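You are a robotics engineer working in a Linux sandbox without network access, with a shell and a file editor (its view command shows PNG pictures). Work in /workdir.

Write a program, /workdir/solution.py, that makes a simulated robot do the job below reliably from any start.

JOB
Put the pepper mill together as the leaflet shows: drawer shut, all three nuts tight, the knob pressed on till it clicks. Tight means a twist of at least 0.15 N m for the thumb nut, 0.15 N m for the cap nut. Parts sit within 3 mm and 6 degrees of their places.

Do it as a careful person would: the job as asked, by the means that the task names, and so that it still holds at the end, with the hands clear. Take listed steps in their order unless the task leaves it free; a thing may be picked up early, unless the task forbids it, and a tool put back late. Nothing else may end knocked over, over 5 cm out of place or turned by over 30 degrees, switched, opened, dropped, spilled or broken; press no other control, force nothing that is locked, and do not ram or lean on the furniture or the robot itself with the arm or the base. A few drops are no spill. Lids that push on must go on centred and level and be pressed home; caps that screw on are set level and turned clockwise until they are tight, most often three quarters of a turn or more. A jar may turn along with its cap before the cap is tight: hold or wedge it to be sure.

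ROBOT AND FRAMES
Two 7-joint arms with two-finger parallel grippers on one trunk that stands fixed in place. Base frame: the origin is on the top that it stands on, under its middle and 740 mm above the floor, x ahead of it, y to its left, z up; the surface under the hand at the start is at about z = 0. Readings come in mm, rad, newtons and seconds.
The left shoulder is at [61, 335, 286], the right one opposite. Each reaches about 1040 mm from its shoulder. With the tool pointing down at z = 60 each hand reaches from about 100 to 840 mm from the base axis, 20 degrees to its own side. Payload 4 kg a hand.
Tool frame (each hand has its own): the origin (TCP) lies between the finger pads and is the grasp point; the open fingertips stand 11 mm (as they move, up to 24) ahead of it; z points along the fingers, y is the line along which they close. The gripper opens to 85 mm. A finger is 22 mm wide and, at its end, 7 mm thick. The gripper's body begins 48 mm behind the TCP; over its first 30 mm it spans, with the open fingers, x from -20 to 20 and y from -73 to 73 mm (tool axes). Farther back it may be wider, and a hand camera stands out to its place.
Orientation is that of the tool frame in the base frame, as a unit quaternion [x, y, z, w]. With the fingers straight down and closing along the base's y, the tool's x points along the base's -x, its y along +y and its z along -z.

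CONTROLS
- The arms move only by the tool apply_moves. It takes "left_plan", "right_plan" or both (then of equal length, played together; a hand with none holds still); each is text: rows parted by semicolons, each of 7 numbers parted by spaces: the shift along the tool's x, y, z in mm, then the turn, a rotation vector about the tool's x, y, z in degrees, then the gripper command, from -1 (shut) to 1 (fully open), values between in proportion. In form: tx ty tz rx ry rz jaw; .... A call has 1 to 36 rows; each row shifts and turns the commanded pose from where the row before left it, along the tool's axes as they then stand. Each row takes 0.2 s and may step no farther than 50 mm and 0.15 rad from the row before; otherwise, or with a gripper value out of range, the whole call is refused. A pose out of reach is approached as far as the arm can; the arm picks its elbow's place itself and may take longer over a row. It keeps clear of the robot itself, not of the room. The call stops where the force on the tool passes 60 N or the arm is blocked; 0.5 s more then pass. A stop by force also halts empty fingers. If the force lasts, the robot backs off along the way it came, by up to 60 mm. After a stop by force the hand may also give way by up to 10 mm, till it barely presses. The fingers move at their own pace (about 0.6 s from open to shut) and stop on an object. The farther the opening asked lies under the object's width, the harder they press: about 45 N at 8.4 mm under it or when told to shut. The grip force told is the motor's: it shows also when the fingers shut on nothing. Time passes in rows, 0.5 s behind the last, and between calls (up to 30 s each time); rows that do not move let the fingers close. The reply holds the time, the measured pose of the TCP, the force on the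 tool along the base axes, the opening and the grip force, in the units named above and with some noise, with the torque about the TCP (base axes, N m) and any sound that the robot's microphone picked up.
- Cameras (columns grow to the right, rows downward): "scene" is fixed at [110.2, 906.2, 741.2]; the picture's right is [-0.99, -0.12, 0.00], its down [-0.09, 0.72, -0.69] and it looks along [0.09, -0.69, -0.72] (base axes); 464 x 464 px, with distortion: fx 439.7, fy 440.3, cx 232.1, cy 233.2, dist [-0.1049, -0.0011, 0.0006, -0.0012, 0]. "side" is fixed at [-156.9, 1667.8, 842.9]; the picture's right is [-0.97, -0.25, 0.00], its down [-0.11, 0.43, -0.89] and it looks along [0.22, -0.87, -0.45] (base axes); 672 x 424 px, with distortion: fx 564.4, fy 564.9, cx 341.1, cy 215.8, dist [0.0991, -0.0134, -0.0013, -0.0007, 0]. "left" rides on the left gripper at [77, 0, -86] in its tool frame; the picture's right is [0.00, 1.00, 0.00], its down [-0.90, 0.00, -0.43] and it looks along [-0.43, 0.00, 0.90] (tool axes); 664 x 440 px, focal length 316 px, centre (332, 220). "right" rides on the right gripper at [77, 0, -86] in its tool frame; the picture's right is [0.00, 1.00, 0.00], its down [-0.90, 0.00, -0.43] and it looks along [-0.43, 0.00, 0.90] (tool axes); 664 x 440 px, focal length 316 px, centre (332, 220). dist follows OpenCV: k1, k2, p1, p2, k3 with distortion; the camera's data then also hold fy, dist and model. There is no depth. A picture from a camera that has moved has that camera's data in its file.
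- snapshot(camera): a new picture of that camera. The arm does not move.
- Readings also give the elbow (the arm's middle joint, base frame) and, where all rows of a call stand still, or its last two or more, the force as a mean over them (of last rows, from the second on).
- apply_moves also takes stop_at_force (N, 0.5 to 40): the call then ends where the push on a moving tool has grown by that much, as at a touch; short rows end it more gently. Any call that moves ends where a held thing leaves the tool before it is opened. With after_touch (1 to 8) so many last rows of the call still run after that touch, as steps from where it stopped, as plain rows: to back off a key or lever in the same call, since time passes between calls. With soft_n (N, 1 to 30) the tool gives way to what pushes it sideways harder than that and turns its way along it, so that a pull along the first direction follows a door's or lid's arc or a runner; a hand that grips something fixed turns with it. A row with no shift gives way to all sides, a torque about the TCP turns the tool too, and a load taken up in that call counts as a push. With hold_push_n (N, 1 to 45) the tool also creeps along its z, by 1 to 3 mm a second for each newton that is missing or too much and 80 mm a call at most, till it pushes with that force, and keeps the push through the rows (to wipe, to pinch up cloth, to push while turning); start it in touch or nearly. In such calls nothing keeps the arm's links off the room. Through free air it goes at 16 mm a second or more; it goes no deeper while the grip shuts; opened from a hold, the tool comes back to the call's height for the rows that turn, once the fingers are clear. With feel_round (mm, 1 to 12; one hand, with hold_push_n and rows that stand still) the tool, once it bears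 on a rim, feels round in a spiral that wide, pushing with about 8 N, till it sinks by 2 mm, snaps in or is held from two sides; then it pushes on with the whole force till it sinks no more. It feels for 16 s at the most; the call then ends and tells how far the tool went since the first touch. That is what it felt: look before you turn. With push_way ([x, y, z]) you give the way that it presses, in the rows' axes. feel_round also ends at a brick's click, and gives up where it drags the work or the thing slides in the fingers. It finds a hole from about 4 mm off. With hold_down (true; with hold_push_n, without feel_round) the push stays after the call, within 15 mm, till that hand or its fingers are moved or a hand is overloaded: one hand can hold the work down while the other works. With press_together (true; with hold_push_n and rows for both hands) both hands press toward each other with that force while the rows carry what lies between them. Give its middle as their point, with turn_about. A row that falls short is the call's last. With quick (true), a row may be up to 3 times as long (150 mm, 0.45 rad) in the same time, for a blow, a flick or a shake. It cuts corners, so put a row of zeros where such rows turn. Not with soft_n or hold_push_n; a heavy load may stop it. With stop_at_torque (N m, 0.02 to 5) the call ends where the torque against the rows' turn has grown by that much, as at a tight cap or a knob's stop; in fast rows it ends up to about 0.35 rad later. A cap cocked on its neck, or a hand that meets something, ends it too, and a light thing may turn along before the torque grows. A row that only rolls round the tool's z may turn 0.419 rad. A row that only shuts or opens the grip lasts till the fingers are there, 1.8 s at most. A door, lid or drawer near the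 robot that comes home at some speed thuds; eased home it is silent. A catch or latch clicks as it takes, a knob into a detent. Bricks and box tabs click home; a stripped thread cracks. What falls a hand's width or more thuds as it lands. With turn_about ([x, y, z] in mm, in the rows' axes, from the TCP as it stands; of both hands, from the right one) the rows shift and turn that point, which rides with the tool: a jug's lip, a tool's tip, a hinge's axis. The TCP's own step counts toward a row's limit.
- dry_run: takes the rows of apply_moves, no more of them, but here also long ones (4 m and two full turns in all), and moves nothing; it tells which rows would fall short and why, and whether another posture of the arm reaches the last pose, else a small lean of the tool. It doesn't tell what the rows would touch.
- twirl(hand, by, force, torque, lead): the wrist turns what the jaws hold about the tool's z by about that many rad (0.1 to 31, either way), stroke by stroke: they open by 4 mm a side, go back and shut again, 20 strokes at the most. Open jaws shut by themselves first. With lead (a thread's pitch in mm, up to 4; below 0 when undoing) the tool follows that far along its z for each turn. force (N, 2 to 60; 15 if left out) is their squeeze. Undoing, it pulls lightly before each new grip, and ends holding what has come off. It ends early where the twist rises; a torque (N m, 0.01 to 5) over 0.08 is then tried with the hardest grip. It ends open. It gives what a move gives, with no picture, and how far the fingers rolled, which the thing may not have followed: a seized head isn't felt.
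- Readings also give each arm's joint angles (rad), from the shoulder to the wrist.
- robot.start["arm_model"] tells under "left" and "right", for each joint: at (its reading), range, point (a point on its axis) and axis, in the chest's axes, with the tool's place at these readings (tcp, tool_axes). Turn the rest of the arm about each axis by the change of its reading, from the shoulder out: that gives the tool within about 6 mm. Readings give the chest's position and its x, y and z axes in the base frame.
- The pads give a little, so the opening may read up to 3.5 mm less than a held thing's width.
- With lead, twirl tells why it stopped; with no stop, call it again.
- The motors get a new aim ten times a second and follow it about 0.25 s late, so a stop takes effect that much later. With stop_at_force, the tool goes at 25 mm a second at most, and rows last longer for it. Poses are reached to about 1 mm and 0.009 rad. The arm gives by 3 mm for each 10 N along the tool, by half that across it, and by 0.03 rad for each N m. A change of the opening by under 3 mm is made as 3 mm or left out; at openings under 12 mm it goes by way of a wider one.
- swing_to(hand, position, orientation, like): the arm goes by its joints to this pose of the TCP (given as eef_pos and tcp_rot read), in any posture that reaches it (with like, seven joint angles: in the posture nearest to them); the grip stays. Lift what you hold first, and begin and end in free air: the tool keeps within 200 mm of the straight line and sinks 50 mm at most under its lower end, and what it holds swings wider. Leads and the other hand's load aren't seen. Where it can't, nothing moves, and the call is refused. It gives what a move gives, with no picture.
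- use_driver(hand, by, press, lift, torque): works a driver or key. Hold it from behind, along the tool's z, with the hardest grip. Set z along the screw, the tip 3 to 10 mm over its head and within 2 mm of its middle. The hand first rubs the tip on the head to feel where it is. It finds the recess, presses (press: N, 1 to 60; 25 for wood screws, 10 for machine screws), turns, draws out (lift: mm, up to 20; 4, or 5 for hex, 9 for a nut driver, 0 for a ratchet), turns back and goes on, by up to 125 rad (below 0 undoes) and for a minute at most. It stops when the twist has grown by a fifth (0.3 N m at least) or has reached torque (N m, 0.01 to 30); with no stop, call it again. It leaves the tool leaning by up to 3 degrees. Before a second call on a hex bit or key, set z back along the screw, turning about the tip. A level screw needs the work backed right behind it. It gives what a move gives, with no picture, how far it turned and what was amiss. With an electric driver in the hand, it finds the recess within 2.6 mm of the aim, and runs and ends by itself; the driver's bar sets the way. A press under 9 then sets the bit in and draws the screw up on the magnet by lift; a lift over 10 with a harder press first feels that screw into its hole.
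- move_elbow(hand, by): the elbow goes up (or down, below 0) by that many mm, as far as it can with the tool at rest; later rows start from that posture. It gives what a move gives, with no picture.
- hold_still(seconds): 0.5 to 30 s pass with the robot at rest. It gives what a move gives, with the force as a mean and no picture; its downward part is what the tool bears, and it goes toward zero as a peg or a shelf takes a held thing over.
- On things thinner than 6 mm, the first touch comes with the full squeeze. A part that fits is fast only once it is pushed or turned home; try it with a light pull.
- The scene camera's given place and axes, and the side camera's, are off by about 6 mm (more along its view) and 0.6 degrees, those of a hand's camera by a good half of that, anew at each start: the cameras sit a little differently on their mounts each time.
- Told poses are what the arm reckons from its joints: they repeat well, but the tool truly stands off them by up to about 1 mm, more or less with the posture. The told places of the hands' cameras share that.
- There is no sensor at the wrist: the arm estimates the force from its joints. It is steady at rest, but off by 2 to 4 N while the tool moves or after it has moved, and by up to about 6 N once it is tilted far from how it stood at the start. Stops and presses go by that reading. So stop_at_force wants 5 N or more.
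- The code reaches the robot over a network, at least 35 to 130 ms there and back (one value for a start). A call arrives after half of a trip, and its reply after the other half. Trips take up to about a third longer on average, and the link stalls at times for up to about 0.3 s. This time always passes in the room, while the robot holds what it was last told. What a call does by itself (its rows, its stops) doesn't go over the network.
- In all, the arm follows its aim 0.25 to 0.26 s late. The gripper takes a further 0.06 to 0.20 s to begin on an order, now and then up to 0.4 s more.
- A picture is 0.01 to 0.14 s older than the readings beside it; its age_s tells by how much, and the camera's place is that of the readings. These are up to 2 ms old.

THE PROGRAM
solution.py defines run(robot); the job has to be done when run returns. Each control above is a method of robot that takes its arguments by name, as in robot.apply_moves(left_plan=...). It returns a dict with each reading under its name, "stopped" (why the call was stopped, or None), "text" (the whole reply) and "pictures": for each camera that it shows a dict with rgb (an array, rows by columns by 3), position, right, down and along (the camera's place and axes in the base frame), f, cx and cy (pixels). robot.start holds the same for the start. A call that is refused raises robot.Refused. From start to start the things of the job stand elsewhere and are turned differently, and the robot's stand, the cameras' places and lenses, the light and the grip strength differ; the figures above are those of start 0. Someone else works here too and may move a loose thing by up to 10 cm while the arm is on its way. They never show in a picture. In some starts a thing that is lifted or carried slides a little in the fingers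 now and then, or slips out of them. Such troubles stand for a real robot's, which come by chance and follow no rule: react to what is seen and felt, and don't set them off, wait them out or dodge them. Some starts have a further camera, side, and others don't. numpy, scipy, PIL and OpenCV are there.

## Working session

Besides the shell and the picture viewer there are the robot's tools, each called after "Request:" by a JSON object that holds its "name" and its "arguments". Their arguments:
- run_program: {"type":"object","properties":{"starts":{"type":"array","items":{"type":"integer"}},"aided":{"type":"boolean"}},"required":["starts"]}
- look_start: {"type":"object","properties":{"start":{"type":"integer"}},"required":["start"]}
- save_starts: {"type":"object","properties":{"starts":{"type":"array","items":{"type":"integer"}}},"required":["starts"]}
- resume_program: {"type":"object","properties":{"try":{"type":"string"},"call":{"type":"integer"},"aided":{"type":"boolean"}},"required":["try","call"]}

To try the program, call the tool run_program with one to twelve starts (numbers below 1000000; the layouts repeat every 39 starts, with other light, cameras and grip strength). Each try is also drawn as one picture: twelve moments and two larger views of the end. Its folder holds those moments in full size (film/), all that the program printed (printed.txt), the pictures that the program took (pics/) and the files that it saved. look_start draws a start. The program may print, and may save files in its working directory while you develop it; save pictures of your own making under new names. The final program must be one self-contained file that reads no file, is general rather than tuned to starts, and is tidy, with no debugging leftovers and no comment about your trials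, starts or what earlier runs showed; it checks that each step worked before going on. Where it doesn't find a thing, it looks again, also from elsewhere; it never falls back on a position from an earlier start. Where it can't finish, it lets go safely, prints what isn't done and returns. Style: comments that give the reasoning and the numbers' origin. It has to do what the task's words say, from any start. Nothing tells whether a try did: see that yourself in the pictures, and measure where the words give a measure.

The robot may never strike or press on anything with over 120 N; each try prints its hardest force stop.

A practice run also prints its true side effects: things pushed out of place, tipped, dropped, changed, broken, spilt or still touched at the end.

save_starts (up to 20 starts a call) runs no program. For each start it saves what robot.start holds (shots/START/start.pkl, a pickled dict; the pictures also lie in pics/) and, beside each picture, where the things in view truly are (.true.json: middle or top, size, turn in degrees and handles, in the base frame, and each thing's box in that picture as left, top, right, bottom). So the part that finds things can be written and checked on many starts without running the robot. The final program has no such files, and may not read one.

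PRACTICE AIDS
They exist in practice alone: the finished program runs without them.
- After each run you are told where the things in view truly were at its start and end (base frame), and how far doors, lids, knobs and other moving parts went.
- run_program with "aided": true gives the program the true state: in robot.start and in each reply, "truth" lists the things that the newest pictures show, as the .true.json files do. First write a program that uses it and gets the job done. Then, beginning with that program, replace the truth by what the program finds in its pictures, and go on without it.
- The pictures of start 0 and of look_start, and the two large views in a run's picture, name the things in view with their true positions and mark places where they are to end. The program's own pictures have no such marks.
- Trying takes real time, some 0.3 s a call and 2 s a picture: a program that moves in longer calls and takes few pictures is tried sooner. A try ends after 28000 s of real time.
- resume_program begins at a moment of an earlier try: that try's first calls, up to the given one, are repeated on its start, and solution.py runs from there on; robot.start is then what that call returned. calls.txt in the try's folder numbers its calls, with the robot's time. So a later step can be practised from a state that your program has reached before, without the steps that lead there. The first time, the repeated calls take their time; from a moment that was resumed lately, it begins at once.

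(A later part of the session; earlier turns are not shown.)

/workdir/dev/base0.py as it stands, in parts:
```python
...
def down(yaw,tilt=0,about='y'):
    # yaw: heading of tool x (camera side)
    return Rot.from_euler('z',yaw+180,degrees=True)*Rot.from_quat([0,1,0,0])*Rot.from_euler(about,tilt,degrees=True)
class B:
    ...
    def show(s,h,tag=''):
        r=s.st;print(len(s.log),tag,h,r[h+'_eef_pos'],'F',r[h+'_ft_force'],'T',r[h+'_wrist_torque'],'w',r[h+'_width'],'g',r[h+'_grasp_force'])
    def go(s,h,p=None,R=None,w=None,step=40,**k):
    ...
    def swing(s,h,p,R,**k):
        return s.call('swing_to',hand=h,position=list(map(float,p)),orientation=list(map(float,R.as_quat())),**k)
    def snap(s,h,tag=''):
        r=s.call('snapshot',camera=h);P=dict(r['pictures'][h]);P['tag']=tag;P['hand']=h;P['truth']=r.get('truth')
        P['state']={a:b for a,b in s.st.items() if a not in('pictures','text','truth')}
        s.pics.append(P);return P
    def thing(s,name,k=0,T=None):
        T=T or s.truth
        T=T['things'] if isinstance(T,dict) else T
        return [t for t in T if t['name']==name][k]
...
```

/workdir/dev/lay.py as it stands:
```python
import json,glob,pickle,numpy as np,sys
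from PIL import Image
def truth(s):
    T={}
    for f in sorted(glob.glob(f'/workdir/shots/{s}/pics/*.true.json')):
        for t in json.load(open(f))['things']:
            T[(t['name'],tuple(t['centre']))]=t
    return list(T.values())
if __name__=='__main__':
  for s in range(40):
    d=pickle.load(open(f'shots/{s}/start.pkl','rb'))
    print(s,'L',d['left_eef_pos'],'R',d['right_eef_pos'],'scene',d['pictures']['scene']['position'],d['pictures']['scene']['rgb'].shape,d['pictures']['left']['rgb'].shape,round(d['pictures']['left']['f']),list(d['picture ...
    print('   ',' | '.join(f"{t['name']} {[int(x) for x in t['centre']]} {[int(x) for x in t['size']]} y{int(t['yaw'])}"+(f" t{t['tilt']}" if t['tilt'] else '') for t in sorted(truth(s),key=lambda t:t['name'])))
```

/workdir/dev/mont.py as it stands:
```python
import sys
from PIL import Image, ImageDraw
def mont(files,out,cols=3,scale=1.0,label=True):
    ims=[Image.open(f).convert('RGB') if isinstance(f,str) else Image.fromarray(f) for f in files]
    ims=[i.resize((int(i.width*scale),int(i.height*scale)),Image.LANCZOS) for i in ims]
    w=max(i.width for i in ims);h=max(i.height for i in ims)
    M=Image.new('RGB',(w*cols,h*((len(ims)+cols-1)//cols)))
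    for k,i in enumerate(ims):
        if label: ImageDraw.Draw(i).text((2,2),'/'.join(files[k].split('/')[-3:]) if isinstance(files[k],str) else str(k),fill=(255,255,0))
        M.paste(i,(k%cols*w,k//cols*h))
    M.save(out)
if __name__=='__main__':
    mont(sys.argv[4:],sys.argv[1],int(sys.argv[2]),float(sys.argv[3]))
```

```bash
cd /workdir; head -c 1500 runs/004_start29/printed.txt; ls -la --time-style=full-iso runs/004_start2*/ | grep -v '^total'; python3 - <<'E'
import pickle,numpy as np
log,pics=pickle.load(open('runs/004_start29/log.pkl','rb'))
t0=0
for i,(n,k,r,dt) in enumerate(log[:50]):
    if 'time_s' in r:
        h='left' if 'left_plan' in k or k.get('hand')=='left' else 'right'
        print(i+1,n[:5],h[0],'%.1f/%.1f'%(dt,r['time_s']-t0),np.round(r[h+'_eef_pos']).astype(int),np.round(r[h+'_joint angles'],2),np.round(r[h+'_elbow']).astype(int));t0=r['time_s']
    else: print(i+1,n,'%.1f'%dt)
print(sum(l[3] for l in log))
import sys;sys.path.insert(0,'dev')
from mont import mont
mont([p['rgb'] for p in pics[:20]],'pics/m.png',5,0.5)
E
```

```text
/workdir/runs/004_start29 True [{'name': 'mill case', 'centre': [191.0, -91.0, 61.0], 'size': [124.0, 124.0, 121.0], 'yaw': -80.0, 
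9 ring burr right [361.6, -150.7, 31.1] F [-2.6, 0.0, 0.9] T [0.09, -0.34, 0.1] w 40.0 g 28.0
14 apply_moves ['the left upper arm leant on something, up to 30 N', 'stops so far: 1', 'stopped in row 6 (left hand): the arm was blocked (upper arm on something outside); the commanded pose is now the measured one']
15  left [352.7, -60.4, 227.1] F [-8.4, -3.9, 5.0] T [0.55, 0.22, 0.97] w 85.2 g 0.1
16 apply_moves ['the left upper arm leant on something, up to 67 N', 'hardest press of base, trunk or arm so far: 67 N', 'stops so far: 2', 'stopped in row 1 (left hand): the arm was blocked (upper arm on something outside); the commanded pose is now the measured one']
17 apply_moves ['the left upper arm leant on something, up to 17 N', 'hardest press of base, trunk or arm so far: 67 N', 'stops so far: 2']
18 apply_moves ['the left upper arm leant on something, up to 63 N', 'hardest press of base, trunk or arm so far: 67 N', 'stops so far: 3', 'stopped in row 2 (left hand): the arm was blocked (upper arm on something outside); the commanded pose is now the measured one']
19  right [329.9, -169.6, 280.1] F [0.0, -4.2, -0.7] T [0.08, -0.05, 0.17] w 40.0 g 27.7
20 apply_moves ['the left upper arm leant on something, up to 12 N', 'hardest press of base, trunk or arm so far: 67 N', 'stops so far: 3']
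21 apply_moves ['hardest press of base, trunk or arm so far: 6runs/004_start23/:
drwxr-xr-x 4 agent agent    4096 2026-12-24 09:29:43.523651317 +0000 .
drwxr-xr-x 5 agent agent    4096 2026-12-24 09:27:20.643657733 +0000 ..
-rw-r--r-- 1 agent agent    1029 1970-01-01 00:00:00.000000000 +0000 calls.txt
drwxr-xr-x 2 agent agent    4096 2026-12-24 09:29:43.515651317 +0000 film
-rw-r--r-- 1 agent agent 1285937 1970-01-01 00:00:00.000000000 +0000 film.png
-rw-r--r-- 1 agent agent 8954812 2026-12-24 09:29:30.075651920 +0000 log.pkl
drwxr-xr-x 2 agent agent    4096 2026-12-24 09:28:55.765145806 +0000 pics
-rw-r--r-- 1 agent agent    4475 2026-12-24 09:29:30.063651921 +0000 printed.txt
-rw-r--r-- 1 agent agent    4434 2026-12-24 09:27:20.650358362 +0000 solution.py

runs/004_start29/:
drwxr-xr-x 4 agent agent     4096 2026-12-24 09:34:27.479638564 +0000 .
drwxr-xr-x 5 agent agent     4096 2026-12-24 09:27:20.643657733 +0000 ..
-rw-r--r-- 1 agent agent     3627 1970-01-01 00:00:00.000000000 +0000 calls.txt
drwxr-xr-x 2 agent agent     4096 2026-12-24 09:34:27.467638565 +0000 film
-rw-r--r-- 1 agent agent  1283510 1970-01-01 00:00:00.000000000 +0000 film.png
-rw-r--r-- 1 agent agent 31319625 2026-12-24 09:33:59.823639806 +0000 log.pkl
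drwxr-xr-x 2 agent agent     4096 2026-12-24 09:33:42.249078633 +0000 pics
-rw-r--r-- 1 agent agent    20088 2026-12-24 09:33:59.779639808 +0000 printed.txt
-rw-r--r-- 1 agent agent     4434 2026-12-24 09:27:20.497388387 +0000 solution.py
1 apply l 4.5/4.5 [380 421 341] [-1.42  0.32 -1.47  1.67  0.31  1.44  3.06] [ 68 456 687]
2 swing l 3.2/3.7 [380 200 330] [-1.24  1.09 -1.19  2.1  -0.68  1.01  2.24] [172 683 486]
3 apply r 2.6/1.6 [ 362 -152  220] [ 2.64 -0.57  1.69  1.96  0.62  1.19  1.95] [ 260 -425  644]
4 apply r 2.7/2.3 [ 439 -152   51] [ 2.89 -0.9   2.12  1.96  1.02  0.91  1.82] [ 381 -397  550]
5 snapshot 1.0
6 apply r 1.3/1.9 [ 362 -152   68] [ 2.9  -0.78  2.08  2.17  1.    0.81  1.65] [ 347 -384  589]
7 snapshot 1.3
8 apply r 0.9/1.3 [ 362 -151   31] [ 2.97 -0.85  2.18  2.2   1.14  0.74  1.54] [ 371 -369  567]
9 apply r 1.6/1.7 [ 362 -151   31] [ 2.97 -0.85  2.18  2.2   1.14  0.74  1.54] [ 371 -369  567]
10 apply r 2.4/1.6 [ 361 -152  200] [ 2.66 -0.58  1.73  2.    0.64  1.13  1.93] [ 267 -423  641]
11 apply r 4.0/3.1 [ 331 -149  302] [ 2.72 -0.9   1.11  1.83  0.79  1.75  3.06] [ 361 -454  552]
12 snapshot 1.4
13 apply l 1.6/1.5 [380 100 228] [-0.98  1.68 -1.09  2.15 -0.7   0.66  2.66] [286 683 246]
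14 apply l 2.2/1.8 [353 -60 227] [-0.6   2.13 -1.46  2.21 -0.74  0.    2.83] [351 543  69]
15 snapshot 1.3
16 apply l 1.4/1.2 [356 -64 227] [-0.59  2.13 -1.49  2.21 -0.72 -0.03  2.83] [353 539  68]
17 apply r 3.1/2.4 [ 330 -170  280] [ 2.5  -2.07  0.25  2.3   1.06  1.62  3.06] [ 359 -547   85]
18 apply l 1.9/0.9 [361 -67 227] [-0.58  2.13 -1.51  2.21 -0.71 -0.06  2.82] [356 536  68]
19 snapshot 1.0
20 apply l 2.9/2.1 [379 200 228] [-1.23  1.6  -1.08  2.07 -0.44  0.9   2.4 ] [194 729 281]
21 apply r 3.2/2.4 [ 330 -150  280] [ 2.81 -1.06  1.01  1.9   0.88  1.85  2.9 ] [ 407 -442  497]
22 apply r 5.1/3.0 [ 363 -152  200] [ 2.68 -0.85  1.47  2.    0.87  1.37  1.64] [ 344 -458  569]
23 apply r 3.7/2.4 [ 362 -151   32] [ 2.85 -1.1   1.85  2.2   1.31  1.09  1.37] [ 420 -425  482]
24 apply r 1.8/1.2 [ 362 -151   32] [ 2.85 -1.1   1.85  2.2   1.31  1.09  1.37] [ 420 -425  482]
25 apply r 1.4/1.5 [ 362 -153  220] [ 2.66 -0.82  1.43  1.96  0.83  1.41  1.68] [ 333 -462  577]
26 apply r 1.5/1.7 [ 530 -223  220] [ 2.62 -1.01  1.56  1.54  1.    1.59  2.11] [ 371 -496  515]
27 apply r 1.5/1.5 [ 606 -223   59] [ 2.72 -1.29  1.77  1.44  1.26  1.42  2.17] [ 432 -483  410]
28 snapshot 1.2
29 apply r 0.9/1.1 [ 530 -224   76] [ 2.63 -1.21  1.72  1.74  1.24  1.37  1.97] [ 407 -510  441]
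30 snapshot 0.8
31 apply r 1.1/1.4 [ 530 -222   40] [ 2.65 -1.26  1.77  1.75  1.3   1.32  1.94] [ 417 -509  419]
32 apply r 2.1/1.6 [ 530 -222   40] [ 2.64 -1.26  1.77  1.75  1.3   1.32  1.95] [ 417 -509  419]
33 apply r 2.0/1.4 [ 531 -222  200] [ 2.62 -1.04  1.57  1.57  1.04  1.57  2.08] [ 378 -499  505]
34 apply r 6.5/3.0 [ 330 -150  301] [ 2.77 -0.97  1.04  1.84  0.83  1.83  2.97] [ 384 -447  528]
35 snapshot 1.1
36 apply l 3.2/1.3 [380 100 228] [-1.02  1.76 -1.17  2.15 -0.53  0.6   2.48] [270 687 211]
37 apply l 5.8/2.6 [350 -61 240] [-0.58  2.12 -1.51  2.23 -0.57 -0.04  2.65] [356 540  73]
38 snapshot 1.8
39 apply l 2.7/1.2 [348 -67 234] [-0.57  2.13 -1.51  2.24 -0.54 -0.07  2.66] [357 534  68]
40 apply r 8.0/2.4 [ 331 -170  280] [ 2.5  -2.07  0.26  2.3   1.06  1.62  3.06] [ 359 -548   85]
41 apply l 4.5/1.7 [352 -70 244] [-0.55  2.12 -1.56  2.25 -0.52 -0.13  2.64] [365 528  73]
42 snapshot 1.8
43 apply l 5.6/2.1 [379 200 228] [-1.25  1.64 -1.13  2.07 -0.37  0.87  2.34] [184 732 264]
44 apply r 7.4/2.4 [ 330 -150  280] [ 2.81 -1.06  1.01  1.9   0.88  1.85  2.9 ] [ 406 -441  498]
45 apply r 10.4/3.8 [ 530 -223  199] [ 2.63 -1.1   1.5   1.57  1.09  1.64  2.06] [ 389 -502  484]
46 apply r 7.3/2.2 [ 531 -222   41] [ 2.64 -1.32  1.7   1.74  1.34  1.41  1.94] [ 423 -513  396]
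47 apply r 2.3/1.0 [ 530 -223   41] [ 2.64 -1.32  1.7   1.74  1.34  1.41  1.94] [ 422 -514  397]
48 apply r 1.8/1.6 [ 529 -222  220] [ 2.63 -1.06  1.49  1.53  1.06  1.66  2.08] [ 383 -498  497]
49 apply r 3.8/2.7 [363 -32 219] [ 3.06 -0.89  1.57  1.74  0.9   1.46  1.52] [ 383 -346  556]
50 apply r 2.0/0.8 [367 -31 208] [ 3.06 -0.88  1.62  1.75  0.89  1.42  1.54] [ 379 -343  560]
398.1290440559387
```

View /workdir/pics/m.png

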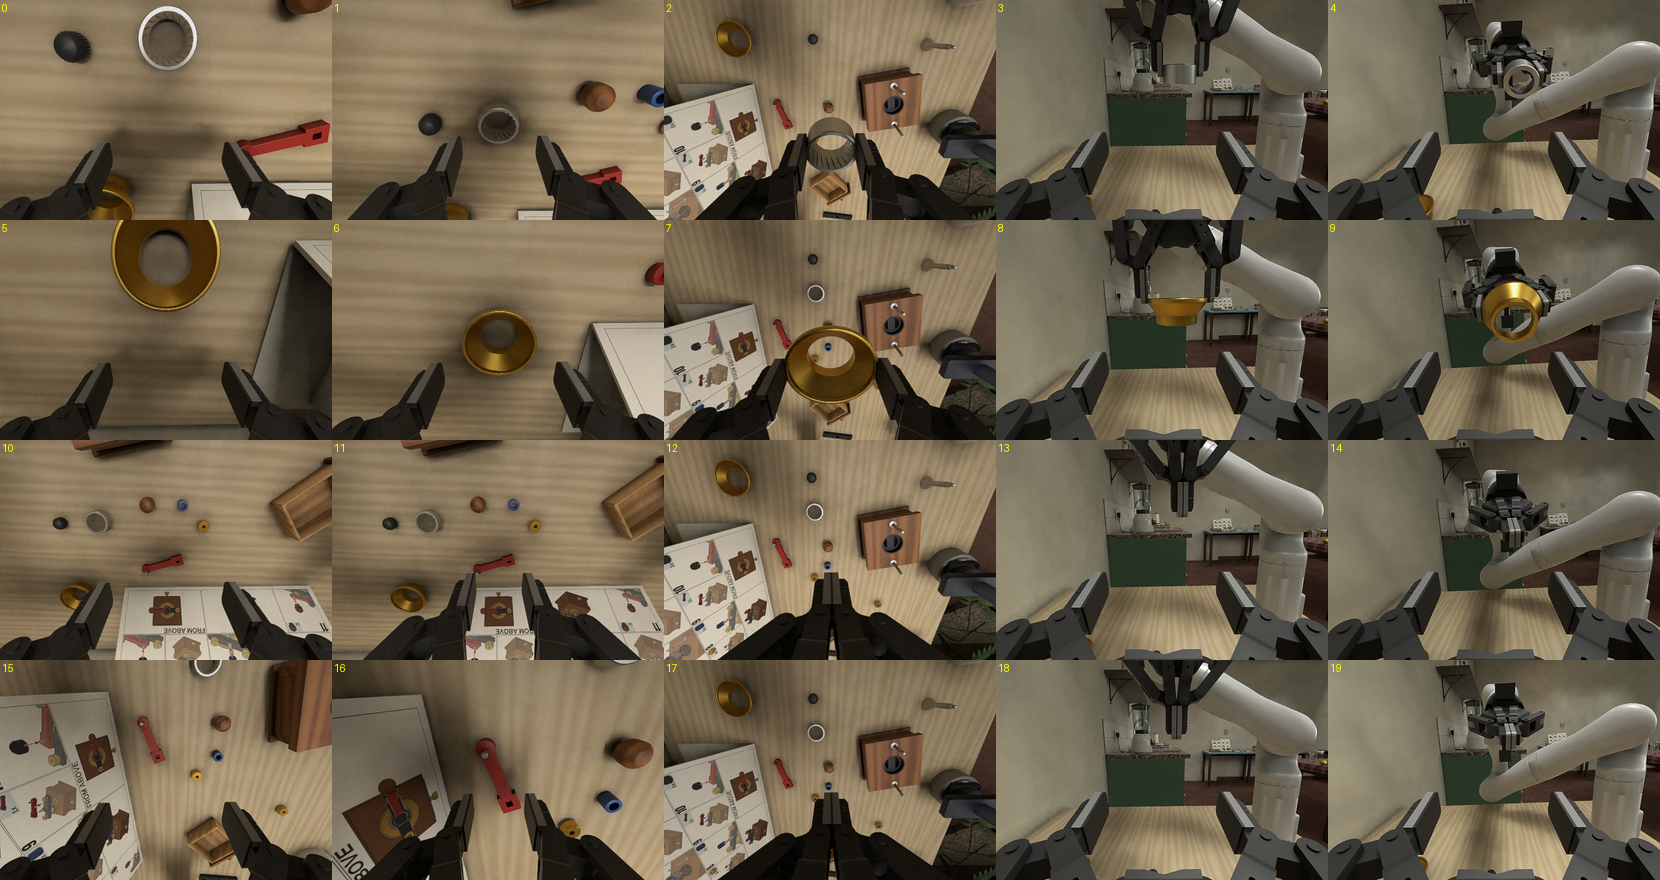

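```bash
cd /workdir; python3 - <<'E'
import pickle,numpy as np
from scipy.spatial.transform import Rotation as Rot
np.set_printoptions(suppress=True,precision=2,linewidth=150)
def fk(m,q):
    R=np.eye(3);t=np.zeros(3);P=[];A=[]
    for i in range(7):
        a=np.array(m['axis'][i]);a/=np.linalg.norm(a);p=np.array(m['point'][i])
        P.append(R@p+t);A.append(R@a)
        r=Rot.from_rotvec(a*(q[i]-m['at'][i])).as_matrix()
        t=t+R@(p-r@p);R=R@r
    return np.array(P),np.array(A),R@np.array(m['tcp'])+t,R@np.array(m['tool_axes']).T
for s in (0,29):
  d=pickle.load(open(f'shots/{s}/start.pkl','rb'))
  for h in('left','right'):
    P,A,t,R=fk(d['arm_model'][h],np.zeros(7));print(s,h,P.round(1).tolist(),A.round(2).tolist() if s==0 else '',t,R.round(3).tolist())
for s in range(40):
  d=pickle.load(open(f'shots/{s}/start.pkl','rb'))
  print(s,np.array(d['left_joint angles']).round(1),np.array(d['right_joint angles']).round(1),d['pictures']['left']['f'],d['pictures']['right']['f'])
log,pics=pickle.load(open('runs/004_start29/log.pkl','rb'))
d=pickle.load(open(f'shots/29/start.pkl','rb'))
print(max(np.abs(fk(d['arm_model']['right'],r['right_joint angles'])[2]+r['chest position']-r['right_eef_pos']).max() for n,k,r,_ in log if 'time_s' in r))
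import sys;sys.path.insert(0,'dev')
from mont import mont
from PIL import Image
ims=[]
for s in (2,3,4,10,12,13,22,27,30,33):
  P=pickle.load(open(f'shots/{s}/start.pkl','rb'))['pictures']['scene']
  v=np.array([0,0,90])-P['position'];u=P['cx']+P['f']*(v@P['right'])/(v@P['along']);w=P['cy']+P['f']*(v@P['down'])/(v@P['along'])
  ims.append(np.array(Image.fromarray(P['rgb']).crop((int(u)-70,int(w)-70,int(u)+70,int(w)+70)).resize((280,280),Image.LANCZOS)))
mont(ims,'pics/m.png',5,1)
E
```

```text
0 left [[60.0, 330.0, -128.3], [60.0, 335.3, 0.0], [60.0, 341.7, 210.4], [60.0, 335.3, 420.8], [60.0, 329.0, 629.2], [60.0, 328.8, 735.1], [59.9, 328.7, 902.6]] [[0.0, 0.0, -1.0], [0.0, 1.0, 0.0], [-0.0, 0.0, 1.0], [-0.0, 1.0, -0.0], [-0.0, 0.0, 1.0], [-0.0, 1.0, -0.0], [-0.0, 0.0, 1.0]] [  59.92  328.7  1044.58] [[-1.0, 0.0, -0.0], [-0.0, -1.0, 0.0], [-0.0, 0.0, 1.0]]
0 right [[60.0, -330.0, -128.3], [60.0, -335.3, 0.0], [60.0, -341.7, 210.4], [60.0, -335.4, 420.8], [60.0, -329.0, 629.2], [60.0, -328.8, 735.1], [59.9, -328.7, 902.5]] [[0.0, 0.0, 1.0], [0.0, 1.0, 0.0], [-0.0, -0.0, -1.0], [0.0, 1.0, 0.0], [0.0, 0.0, -1.0], [0.0, 1.0, 0.0], [-0.0, -0.0, -1.0]] [  59.93 -328.72 1044.61] [[-1.0, 0.0, 0.0], [-0.0, -1.0, 0.0], [0.0, 0.0, 1.0]]
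29 left [[60.0, 330.0, -128.3], [60.0, 335.4, 0.0], [60.0, 341.7, 210.4], [60.0, 335.4, 420.8], [60.0, 329.0, 629.2], [60.0, 328.9, 735.1], [60.0, 328.7, 902.5]]  [  59.96  328.74 1044.64] [[-1.0, 0.0, -0.0], [-0.0, -1.0, 0.0], [-0.0, 0.0, 1.0]]
29 right [[60.0, -330.0, -128.3], [60.0, -335.3, 0.0], [60.0, -341.8, 210.4], [60.0, -335.4, 420.8], [60.0, -329.0, 629.1], [59.9, -328.9, 735.1], [59.9, -328.8, 902.6]]  [  59.99 -328.86 1044.63] [[-1.0, 0.0, -0.0], [-0.0, -1.0, -0.0], [-0.0, -0.0, 1.0]]
0 [ 0.1  0.2  0.6  1.7 -0.1  1.3 -2.6] [ 0.9  0.5  0.   1.2 -0.   1.5  2.2] 316.4 316.4
1 [ 0.5  0.5  0.9  1.4 -0.4  1.5 -2.8] [ 0.6  0.3 -0.2  1.6  0.1  1.3  2.4] 316.4 316.4
2 [-0.1  0.4 -0.8  1.6  0.3  1.2  2.5] [-0.6  0.5 -1.3  1.4  0.5  1.6  2.5] 316.4 316.4
3 [ 0.7  0.5  0.   0.9 -0.   1.7  2.4] [ 0.   0.1  0.6  1.5 -0.1  1.5 -2.6] 316.4 316.4
4 [ 0.5  0.4 -0.3  1.1  0.1  1.6  2.4] [-0.9  0.7 -1.6  1.7  0.7  1.5  2.4] 316.4 316.4
5 [ 0.5  0.2 -0.3  1.5  0.1  1.5  2.4] [ 0.5  0.5  1.1  1.5 -0.5  1.4 -2.6] 316.4 316.4
6 [ 2.  -0.7  1.3  1.6  0.7  1.7  2.4] [ 0.1  0.4 -0.6  1.5  0.2  1.3  2.4] 316.4 316.4
7 [ 0.6  0.6 -0.2  0.9  0.1  1.7  2.4] [ 0.3  0.2  0.8  1.8 -0.1  1.3 -2.6] 316.4 316.4
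8 [ 0.1  0.4  0.7  1.5 -0.2  1.4 -2.5] [ 0.8  0.4 -0.   1.5  0.   1.3  2.3] 316.4 316.4
9 [ 0.1  0.4 -0.6  1.5  0.2  1.3  2.4] [-0.4  0.6 -1.1  1.4  0.5  1.4  2.5] 316.4 316.4
10 [-0.2  0.2 -0.6  1.5  0.1  1.5  2.7] [ 0.4  0.2 -0.3  1.5  0.1  1.4  2.4] 316.4 316.4
11 [ 0.7  0.5  0.   1.  -0.   1.6  2.5] [ 0.3  0.2  0.8  1.7 -0.2  1.3 -2.5] 316.4 316.4
12 [ 0.7  0.5  0.   0.9 -0.   1.7  2.4] [ 0.7  0.5  1.4  1.6 -0.5  1.5 -2.5] 316.4 316.4
13 [ 2.1 -0.7  1.3  1.7  0.7  1.7  2.4] [ 0.7  0.3 -0.1  1.5  0.   1.3  2.4] 316.4 316.4
14 [ 0.5  0.4 -0.2  1.1  0.1  1.6  2.5] [-1.   0.7 -1.6  1.7  0.7  1.5  2.4] 316.4 316.4
15 [ 0.2  0.7 -0.7  1.1  0.4  1.5  2.4] [ 0.5  0.5  1.   1.4 -0.4  1.5 -2.6] 316.4 316.4
16 [ 0.8  0.7  0.   0.9 -0.   1.5  2.3] [-0.3  0.4  0.4  1.4 -0.2  1.3 -2.4] 316.4 316.4
17 [ 0.3  0.4 -0.4  1.4  0.2  1.3  2.4] [ 2.1 -0.5  1.3  1.7  0.5  1.6  2.3] 316.4 316.4
18 [ 2.1 -0.8  1.2  1.7  0.8  1.7  2.3] [ 0.8  0.3 -0.   1.4  0.   1.5  2.4] 316.4 316.4
19 [ 0.2  0.2  0.8  1.5 -0.1  1.5 -2.6] [ 0.9  0.5  0.   1.3 -0.   1.3  2.2] 316.4 316.4
20 [ 0.5  0.2 -0.3  1.5  0.1  1.5  2.4] [ 0.3  0.5  1.   1.5 -0.4  1.4 -2.5] 316.4 316.4
21 [ 0.   0.4 -0.7  1.5  0.3  1.3  2.4] [-0.7  0.4 -1.4  1.5  0.4  1.6  2.5] 316.4 316.4
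22 [ 0.6  0.5 -0.2  0.9  0.1  1.7  2.4] [ 0.4  0.3  0.9  1.4 -0.2  1.5 -2.6] 316.4 316.4
23 [-0.8  0.5 -1.3  1.7  0.5  1.3  2.6] [ 0.6  0.3 -0.2  1.4  0.   1.4  2.4] 316.4 316.4
24 [-0.1  0.2 -0.6  1.7  0.1  1.2  2.7] [-0.1  0.3 -0.7  1.5  0.2  1.4  2.5] 316.4 316.4
25 [-0.   0.3 -0.6  1.5  0.2  1.4  2.5] [-0.3  0.4 -1.   1.6  0.3  1.4  2.4] 316.4 316.4
26 [ 0.8  0.6 -0.   0.8  0.   1.8  2.4] [-0.3  0.4  0.5  1.4 -0.2  1.4 -2.3] 316.4 316.4
27 [-0.3  0.4  0.5  1.3 -0.2  1.4 -2.4] [ 0.8  0.4  0.   1.1 -0.   1.6  2.3] 316.4 316.4
28 [-0.1  0.2 -0.5  1.6  0.1  1.4  2.7] [-0.4  0.5 -1.   1.4  0.4  1.4  2.5] 316.4 316.4
29 [ 0.6  0.5 -0.1  1.   0.   1.7  2.5] [ 2.1 -0.6  1.3  1.8  0.5  1.5  2.3] 316.4 316.4
30 [ 0.5  0.4 -0.1  1.1  0.   1.6  2.5] [ 1.9 -0.5  1.1  1.7  0.5  1.7  2.3] 316.4 316.4
31 [ 0.6  0.5 -0.1  0.9  0.1  1.7  2.4] [ 0.6  0.5  1.1  1.4 -0.4  1.5 -2.6] 316.4 316.4
32 [ 0.5  0.4 -0.1  1.1  0.1  1.6  2.5] [-0.7  0.6 -1.4  1.6  0.6  1.4  2.5] 316.4 316.4
33 [ 0.1  0.3 -0.5  1.4  0.2  1.5  2.5] [-0.6  0.4 -1.3  1.6  0.3  1.5  2.5] 316.4 316.4
34 [ 0.3  0.6 -0.4  1.   0.2  1.6  2.5] [-0.7  0.7 -1.4  1.6  0.7  1.4  2.4] 316.4 316.4
35 [ 0.3  0.2 -0.4  1.5  0.1  1.4  2.4] [-0.1  0.3 -0.7  1.5  0.2  1.4  2.5] 316.4 316.4
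36 [ 0.3  0.2  0.8  1.6 -0.2  1.4 -2.6] [ 0.8  0.4 -0.   1.4  0.   1.4  2.3] 316.4 316.4
37 [-0.   0.4 -0.7  1.5  0.2  1.4  2.5] [-0.3  0.3 -0.9  1.4  0.2  1.5  2.6] 316.4 316.4
38 [ 0.1  0.3 -0.5  1.4  0.2  1.4  2.5] [-0.4  0.6 -1.1  1.4  0.5  1.5  2.5] 316.4 316.4
39 [-0.5  0.4  0.3  1.4 -0.1  1.3 -2.4] [ 0.9  0.5  0.   1.2 -0.   1.4  2.2] 316.4 316.4
1.0475856061140405
```

View /workdir/pics/m.png

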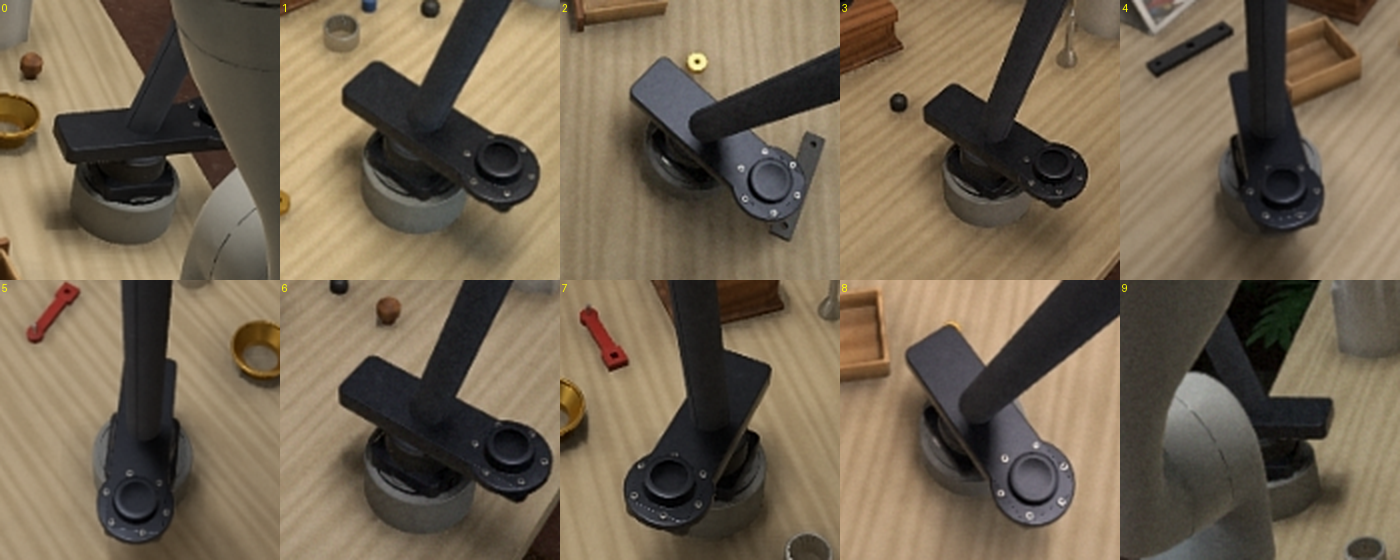

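```bash
cd /workdir; cat > dev/u.py <<'E'
import pickle,numpy as np,cv2,sys
sys.path.insert(0,'/workdir/dev')
from mont import mont
from lay import truth
np.set_printoptions(suppress=True,precision=2,linewidth=170)
def start(s): return pickle.load(open(f'/workdir/shots/{s}/start.pkl','rb'))
def proj(P,X):
    v=np.asarray(X,float)-P['position'];z=v@P['along'];x=v@P['right']/z;y=v@P['down']/z
    if 'dist' in P:
        k=P['dist'];r=x*x+y*y;g=1+k[0]*r+k[1]*r*r;x,y=x*g,y*g
    return np.stack([P['cx']+P['f']*x,P['cy']+P.get('fy',P['f'])*y],-1)
def ray(P,u,v):
    x,y=(u-P['cx'])/P['f'],(v-P['cy'])/P['f']
    if 'dist' in P:
        x0,y0=x,y
        for i in range(5):
            r=x*x+y*y;g=1+P['dist'][0]*r+P['dist'][1]*r*r;x,y=x0/g,y0/g
    d=P['along']+x*P['right']+y*P['down'];return d/np.linalg.norm(d)
def tri(obs):
    A=np.zeros((3,3));b=np.zeros(3)
    for P,u,v in obs:
        d=ray(P,u,v);M=np.eye(3)-np.outer(d,d);A+=M;b+=M@P['position']
    return np.linalg.solve(A,b)
E
python3 - <<'E'
import sys;sys.path.insert(0,'dev')
from u import *
S=(2,3,4,10,12,13,22,27,30,33)
def o(k,x,y):
    P=start(S[k])['pictures']['scene'];Q={a:b for a,b in P.items() if a not in('dist','fy')};u,w=proj(Q,[0,0,90])
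    return P,int(u)-70+(x-k%5*280)/2,int(w)-70+(y-k//5*280)/2
print('disc',tri([o(1,497,158),o(2,770,181),o(3,1056,161),o(4,1285,186),o(5,136,500),o(6,511,446),o(7,668,477),o(8,1035,477)]))
print('front left',tri([o(0,53,138),o(1,340,88),o(2,628,93),o(6,338,383),o(8,904,357)]))
print('front right',tri([o(0,55,115),o(1,377,60),o(2,668,56),o(6,372,355),o(8,952,323)]))
print('pole foot',tri([o(0,150,125),o(1,427,118),o(2,705,126),o(6,428,412),o(7,702,412),o(8,977,407)]))
ims=[]
for s in (1,3,7,10,9,30):
    P=start(s)['pictures']['scene'];im=cv2.resize(P['rgb'],None,fx=1,fy=1)
    a=np.linspace(0,2*np.pi,30)
    for X in [np.c_[54*np.cos(a),54*np.sin(a),0*a],np.c_[54*np.cos(a),54*np.sin(a),0*a+45],[[-17,0,128],[-17-800*np.tan(np.radians(15)),0,928]]]:
        cv2.polylines(im,[proj(P,X).round().astype(np.int32)],False,(0,255,0))
    ims.append(im)
mont(ims,'pics/m.png',3,0.9)
E
```

```text
disc [-78.94  -6.27 111.97]
front left [ 78.45  19.23 108.29]
front right [ 74.45 -29.59 106.43]
pole foot [ -2.42  -1.76 108.51]
```

View /workdir/pics/m.png

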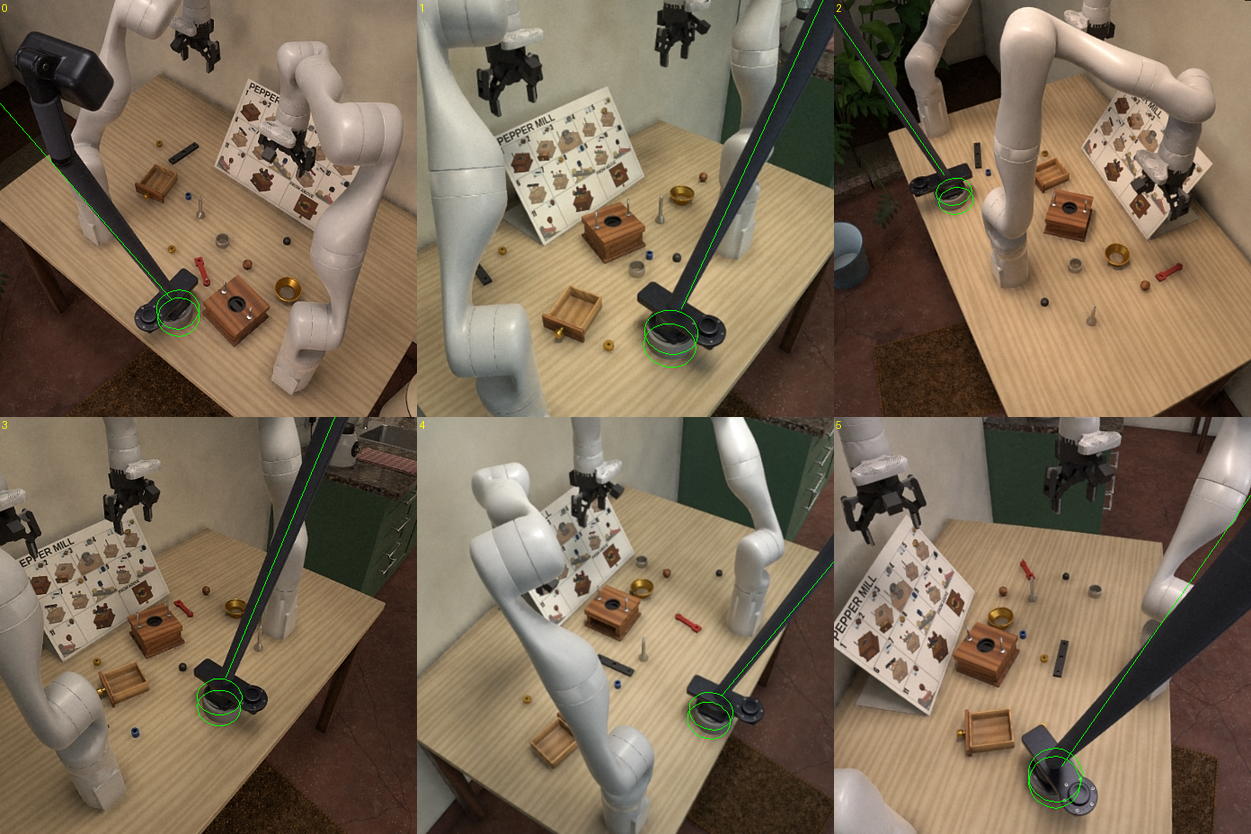

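```bash
cd /workdir; cat > dev/kin0.py <<'E'
def skew(a): return np.array([[0,-a[2],a[1]],[a[2],0,-a[0]],[-a[1],a[0],0]])
class Arm:
    def __init__(s,m,chest):
        s.ax=np.array(m['axis']);s.ax/=np.linalg.norm(s.ax,axis=1)[:,None]
        s.pt=np.array(m['point'])+chest;s.tcp=np.array(m['tcp'])+chest
        s.R=Rot.from_matrix(np.array(m['tool_axes']).T).as_matrix();s.lim=np.array(m['range'])
        P,A,t,R=s.fk(-np.array([m['at']]));s.pt,s.ax,s.tcp,s.R=P[0],A[0],t[0],R[0]
        s.sg=np.sign(s.ax.sum(1))
    def fk(s,Q):
        n=len(Q);R=np.tile(np.eye(3),(n,1,1));t=np.zeros((n,3));P=[];A=[]
        for i in range(7):
            P.append(R@s.pt[i]+t);A.append(R@s.ax[i]);K=skew(s.ax[i]);q=Q[:,i,None,None]
            R=R@(np.eye(3)+np.sin(q)*K+(1-np.cos(q))*(K@K));t=P[-1]-R@s.pt[i]
        return np.stack(P,1),np.stack(A,1),R@s.tcp+t,R@s.R
    def ik(s,p,R):
        w=p-R[:,:,2]*309.5-[*s.pt[0,:2],s.pt[1,2]];a,b=420.8,314.3
        d=np.clip(np.linalg.norm(w,axis=1),120,a+b-1);Q=np.zeros((len(p),7))
        Q[:,0]=np.arctan2(w[:,1],w[:,0]);Q[:,3]=np.arccos((d*d-a*a-b*b)/(2*a*b))
        Q[:,1]=np.arctan2(np.hypot(w[:,0],w[:,1]),w[:,2])-np.arccos((a*a+d*d-b*b)/(2*a*d))
        M=Rot.from_euler('ZY',np.c_[Q[:,0],Q[:,1]+Q[:,3]]).inv().as_matrix()@R@s.R.T
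        e=Rot.from_matrix(M).as_euler('ZYZ');f=abs(e[:,0])>2.2
        e[f]=e[f]*[1,-1,1]+[np.pi,0,np.pi];Q[:,4:]=(e+np.pi)%(2*np.pi)-np.pi;Q*=s.sg
        for it in range(6):
            P,A,t,Rt=s.fk(Q);er=np.c_[p-t,300*Rot.from_matrix(R@Rt.transpose(0,2,1)).as_rotvec()]
            J=np.concatenate([np.cross(A,t[:,None]-P),300*A],2);J[:,2]=0
            Q+=np.clip((J@np.linalg.solve(J.transpose(0,2,1)@J+np.eye(6),er[...,None]))[...,0],-.2,.2)
        return Q,(abs(er).max(1)<.5)&((Q>s.lim[:,0]+.02)&(Q<s.lim[:,1]-.02)).all(1)
def sw(b,h,p,R):
    if not hasattr(b,'arms'):
        m=b.r.start.get('arm_model') or pickle.load(open('/workdir/shots/0/start.pkl','rb'))['arm_model']
        b.arms={k:Arm(m[k],np.array([0,0,285.8])) for k in m}
    Q,ok=b.arms[h].ik(np.array([p],float),R.as_matrix()[None])
    if not ok[0]: print('IK FAIL',h,p,Q.round(2));return False
    try: r=b.swing(h,p,R,like=[float(x) for x in Q[0]])
    except b.r.Refused as e: print('refused',e);return False
    e=np.array(r[h+'_joint angles'])-Q[0]
    if abs(e).max()>.1: print('posture differs',e.round(2))
    return True
E
cat > dev/t1.py <<'E'
def main(b):
    cx=b.thing('mill case')['centre'][0]
    names={191:['ring burr','spacer sleeve','thumb nut'],294:['burr shaft','bridge bar','crank'],210:['hopper','cap nut','wooden knob'],352:[]}[int(cx)]
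    O=np.array([330,-150,280.])
    RL=Rot.from_matrix(np.array([[0,0,1],[-1,0,0],[0,-1,0]]).T)
    sw(b,'left',[380,420,340],down(180));sw(b,'right',[350,-200,340],down(170))
    h='right'
    if not names:
        def view(h,c,yaw,tilt,d,tag,ang=20):
            R=down(yaw,tilt)
            ray=R.apply([-np.sin(np.radians(ang)),0,np.cos(np.radians(ang))])
            p=np.array(c)-ray*d-R.apply([77,0,-86])
            if sw(b,h,p+[0,0,80],R) and sw(b,h,p,R): b.snap(h,tag);sw(b,h,p+[0,0,80],R)
        sw(b,'right',[250,-600,340],down(-60))
        c=np.array([352,-72,70]);h='left'
        view(h,c,0,0,170,'case top',10);view(h,c,90,0,170,'case top',10);view(h,c,90,-30,170,'case side');view(h,c+[0,42,30],90,-60,110,'case post',10);
        view(h,[285,210,30],0,0,170,'drawer top',10);view(h,[285,210,30],72,-10,170,'drawer',20);view(h,[285,210,30],-18,-30,170,'drawer',20);view(h,[285,210,30],-70,-20,170,'drawer',20)
        sw(b,'left',[250,600,340],down(60));h='right'
        sw(b,h,[350,-150,340],down(170))
        view(h,c,180,-10,200,'case front',20);view(h,c+[-60,0,-30],195,-20,180,'case front',30);view(h,c,195,-30,170,'case front',20)
        return
    for n in names:
        t=b.thing(n,1 if n=='thumb nut' else 0);c=np.array(t['centre']);top=t['foot_top_z'][1]
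        yaw=-90
        if n in('crank','bridge bar','burr shaft'): yaw=(t['yaw']+100)%180-100
        b.go(h,w=85)
        sw(b,h,[c[0],c[1],200],down(yaw))
        R=down(yaw)
        sw(b,h,np.array([c[0],c[1],top+135])-R.apply([57,0,-86]),R);b.snap(h,n+' top')
        b.go(h,[c[0],c[1],top+45],w=min(85,t['size'][1]+20))
        zg=max(26,top+10) if n!='burr shaft' else top-25
        b.go(h,[c[0],c[1],zg],step=15)
        b.go(h,w=0);b.show(h,n)
        b.go(h,[c[0],c[1],200]);sw(b,h,O+[0,0,22],down(270));b.snap(h,n+' held')
        d=100 if n in('burr shaft','hopper','crank','bridge bar') else 55
        RL2=RL*Rot.from_euler('y',5,degrees=True)
        pl=O+[0,d,0]-RL2.apply([77,0,-86])
        sw(b,'left',[400,100,300],RL2)
        sw(b,'left',pl+[0,50,0],RL2)
        if n in('crank','bridge bar'): sw(b,h,O+[0,0,22],down(0))
        sw(b,'left',pl,RL2);b.snap('left',n+' side')
        if n=='burr shaft':
            sw(b,'left',pl+[0,-50,-30],RL2);b.snap('left',n+' side');sw(b,'left',pl+[0,-50,10],RL2);b.snap('left',n+' side')
        sw(b,'left',pl+[0,60,0],RL2)
        sw(b,h,O+[0,-20,0],down(270,-60))
        sw(b,'left',pl+[0,30 if n=='burr shaft' else 0,-40],RL2);b.snap('left',n+' under')
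        sw(b,'left',[400,100,300],RL2)
        sw(b,'left',[380,420,340],down(90))
        sw(b,h,[c[0],c[1],200],down(yaw));b.go(h,[c[0],c[1],zg+.5],step=20);b.go(h,w=min(85,t['size'][1]+20));b.go(h,[c[0],c[1],200])
E
cat dev/base0.py dev/kin0.py dev/t1.py > solution.py; python3 - <<'E'
import sys;sys.path.insert(0,'dev')
from u import *
from solution import *
m=start(0)['arm_model'];A={k:Arm(m[k],np.array([0,0,285.8])) for k in m}
RL=Rot.from_matrix(np.array([[0,0,1],[-1,0,0],[0,-1,0]]).T)*Rot.from_euler('y',5,degrees=True)
for h,p,R in [('left',[380,420,340],down(180)),('left',[400,100,300],RL),('left',[330,-180,170],RL),('left',[330,-80,210],RL),('right',[330,-170,280],down(270,-60)),('right',[330,-150,280],down(270)),('right',[332,205,20],down(-7)),('right',[373,39,20],down(-90))]:
    print(A[h].ik(np.array([p],float),R.as_matrix()[None]))
E
```

```text
(array([[-0.28,  0.06,  0.  ,  1.7 ,  0.  ,  1.39, -2.86]]), array([ True]))
(array([[-0.23,  0.79,  0.  ,  2.19, -1.36,  1.69,  2.98]]), array([ True]))
(array([[ 0.64,  1.16,  0.  ,  2.14, -2.19,  1.75, -3.01]]), array([ True]))
(array([[ 0.36,  1.07,  0.  ,  2.33, -1.9 ,  1.75, -2.89]]), array([ True]))
(array([[-0.38,  0.26,  0.  ,  2.26, -0.97,  1.35, -0.58]]), array([ True]))
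(array([[ 0.58,  0.08,  0.  ,  1.87,  0.  ,  1.19, -2.15]]), array([ True]))
(array([[ 1.1 ,  0.98,  0.  ,  1.24,  0.  ,  0.92, -1.22]]), array([ True]))
(array([[ 0.86,  0.79,  0.  ,  1.72,  0.  ,  0.63, -2.44]]), array([ True]))
```

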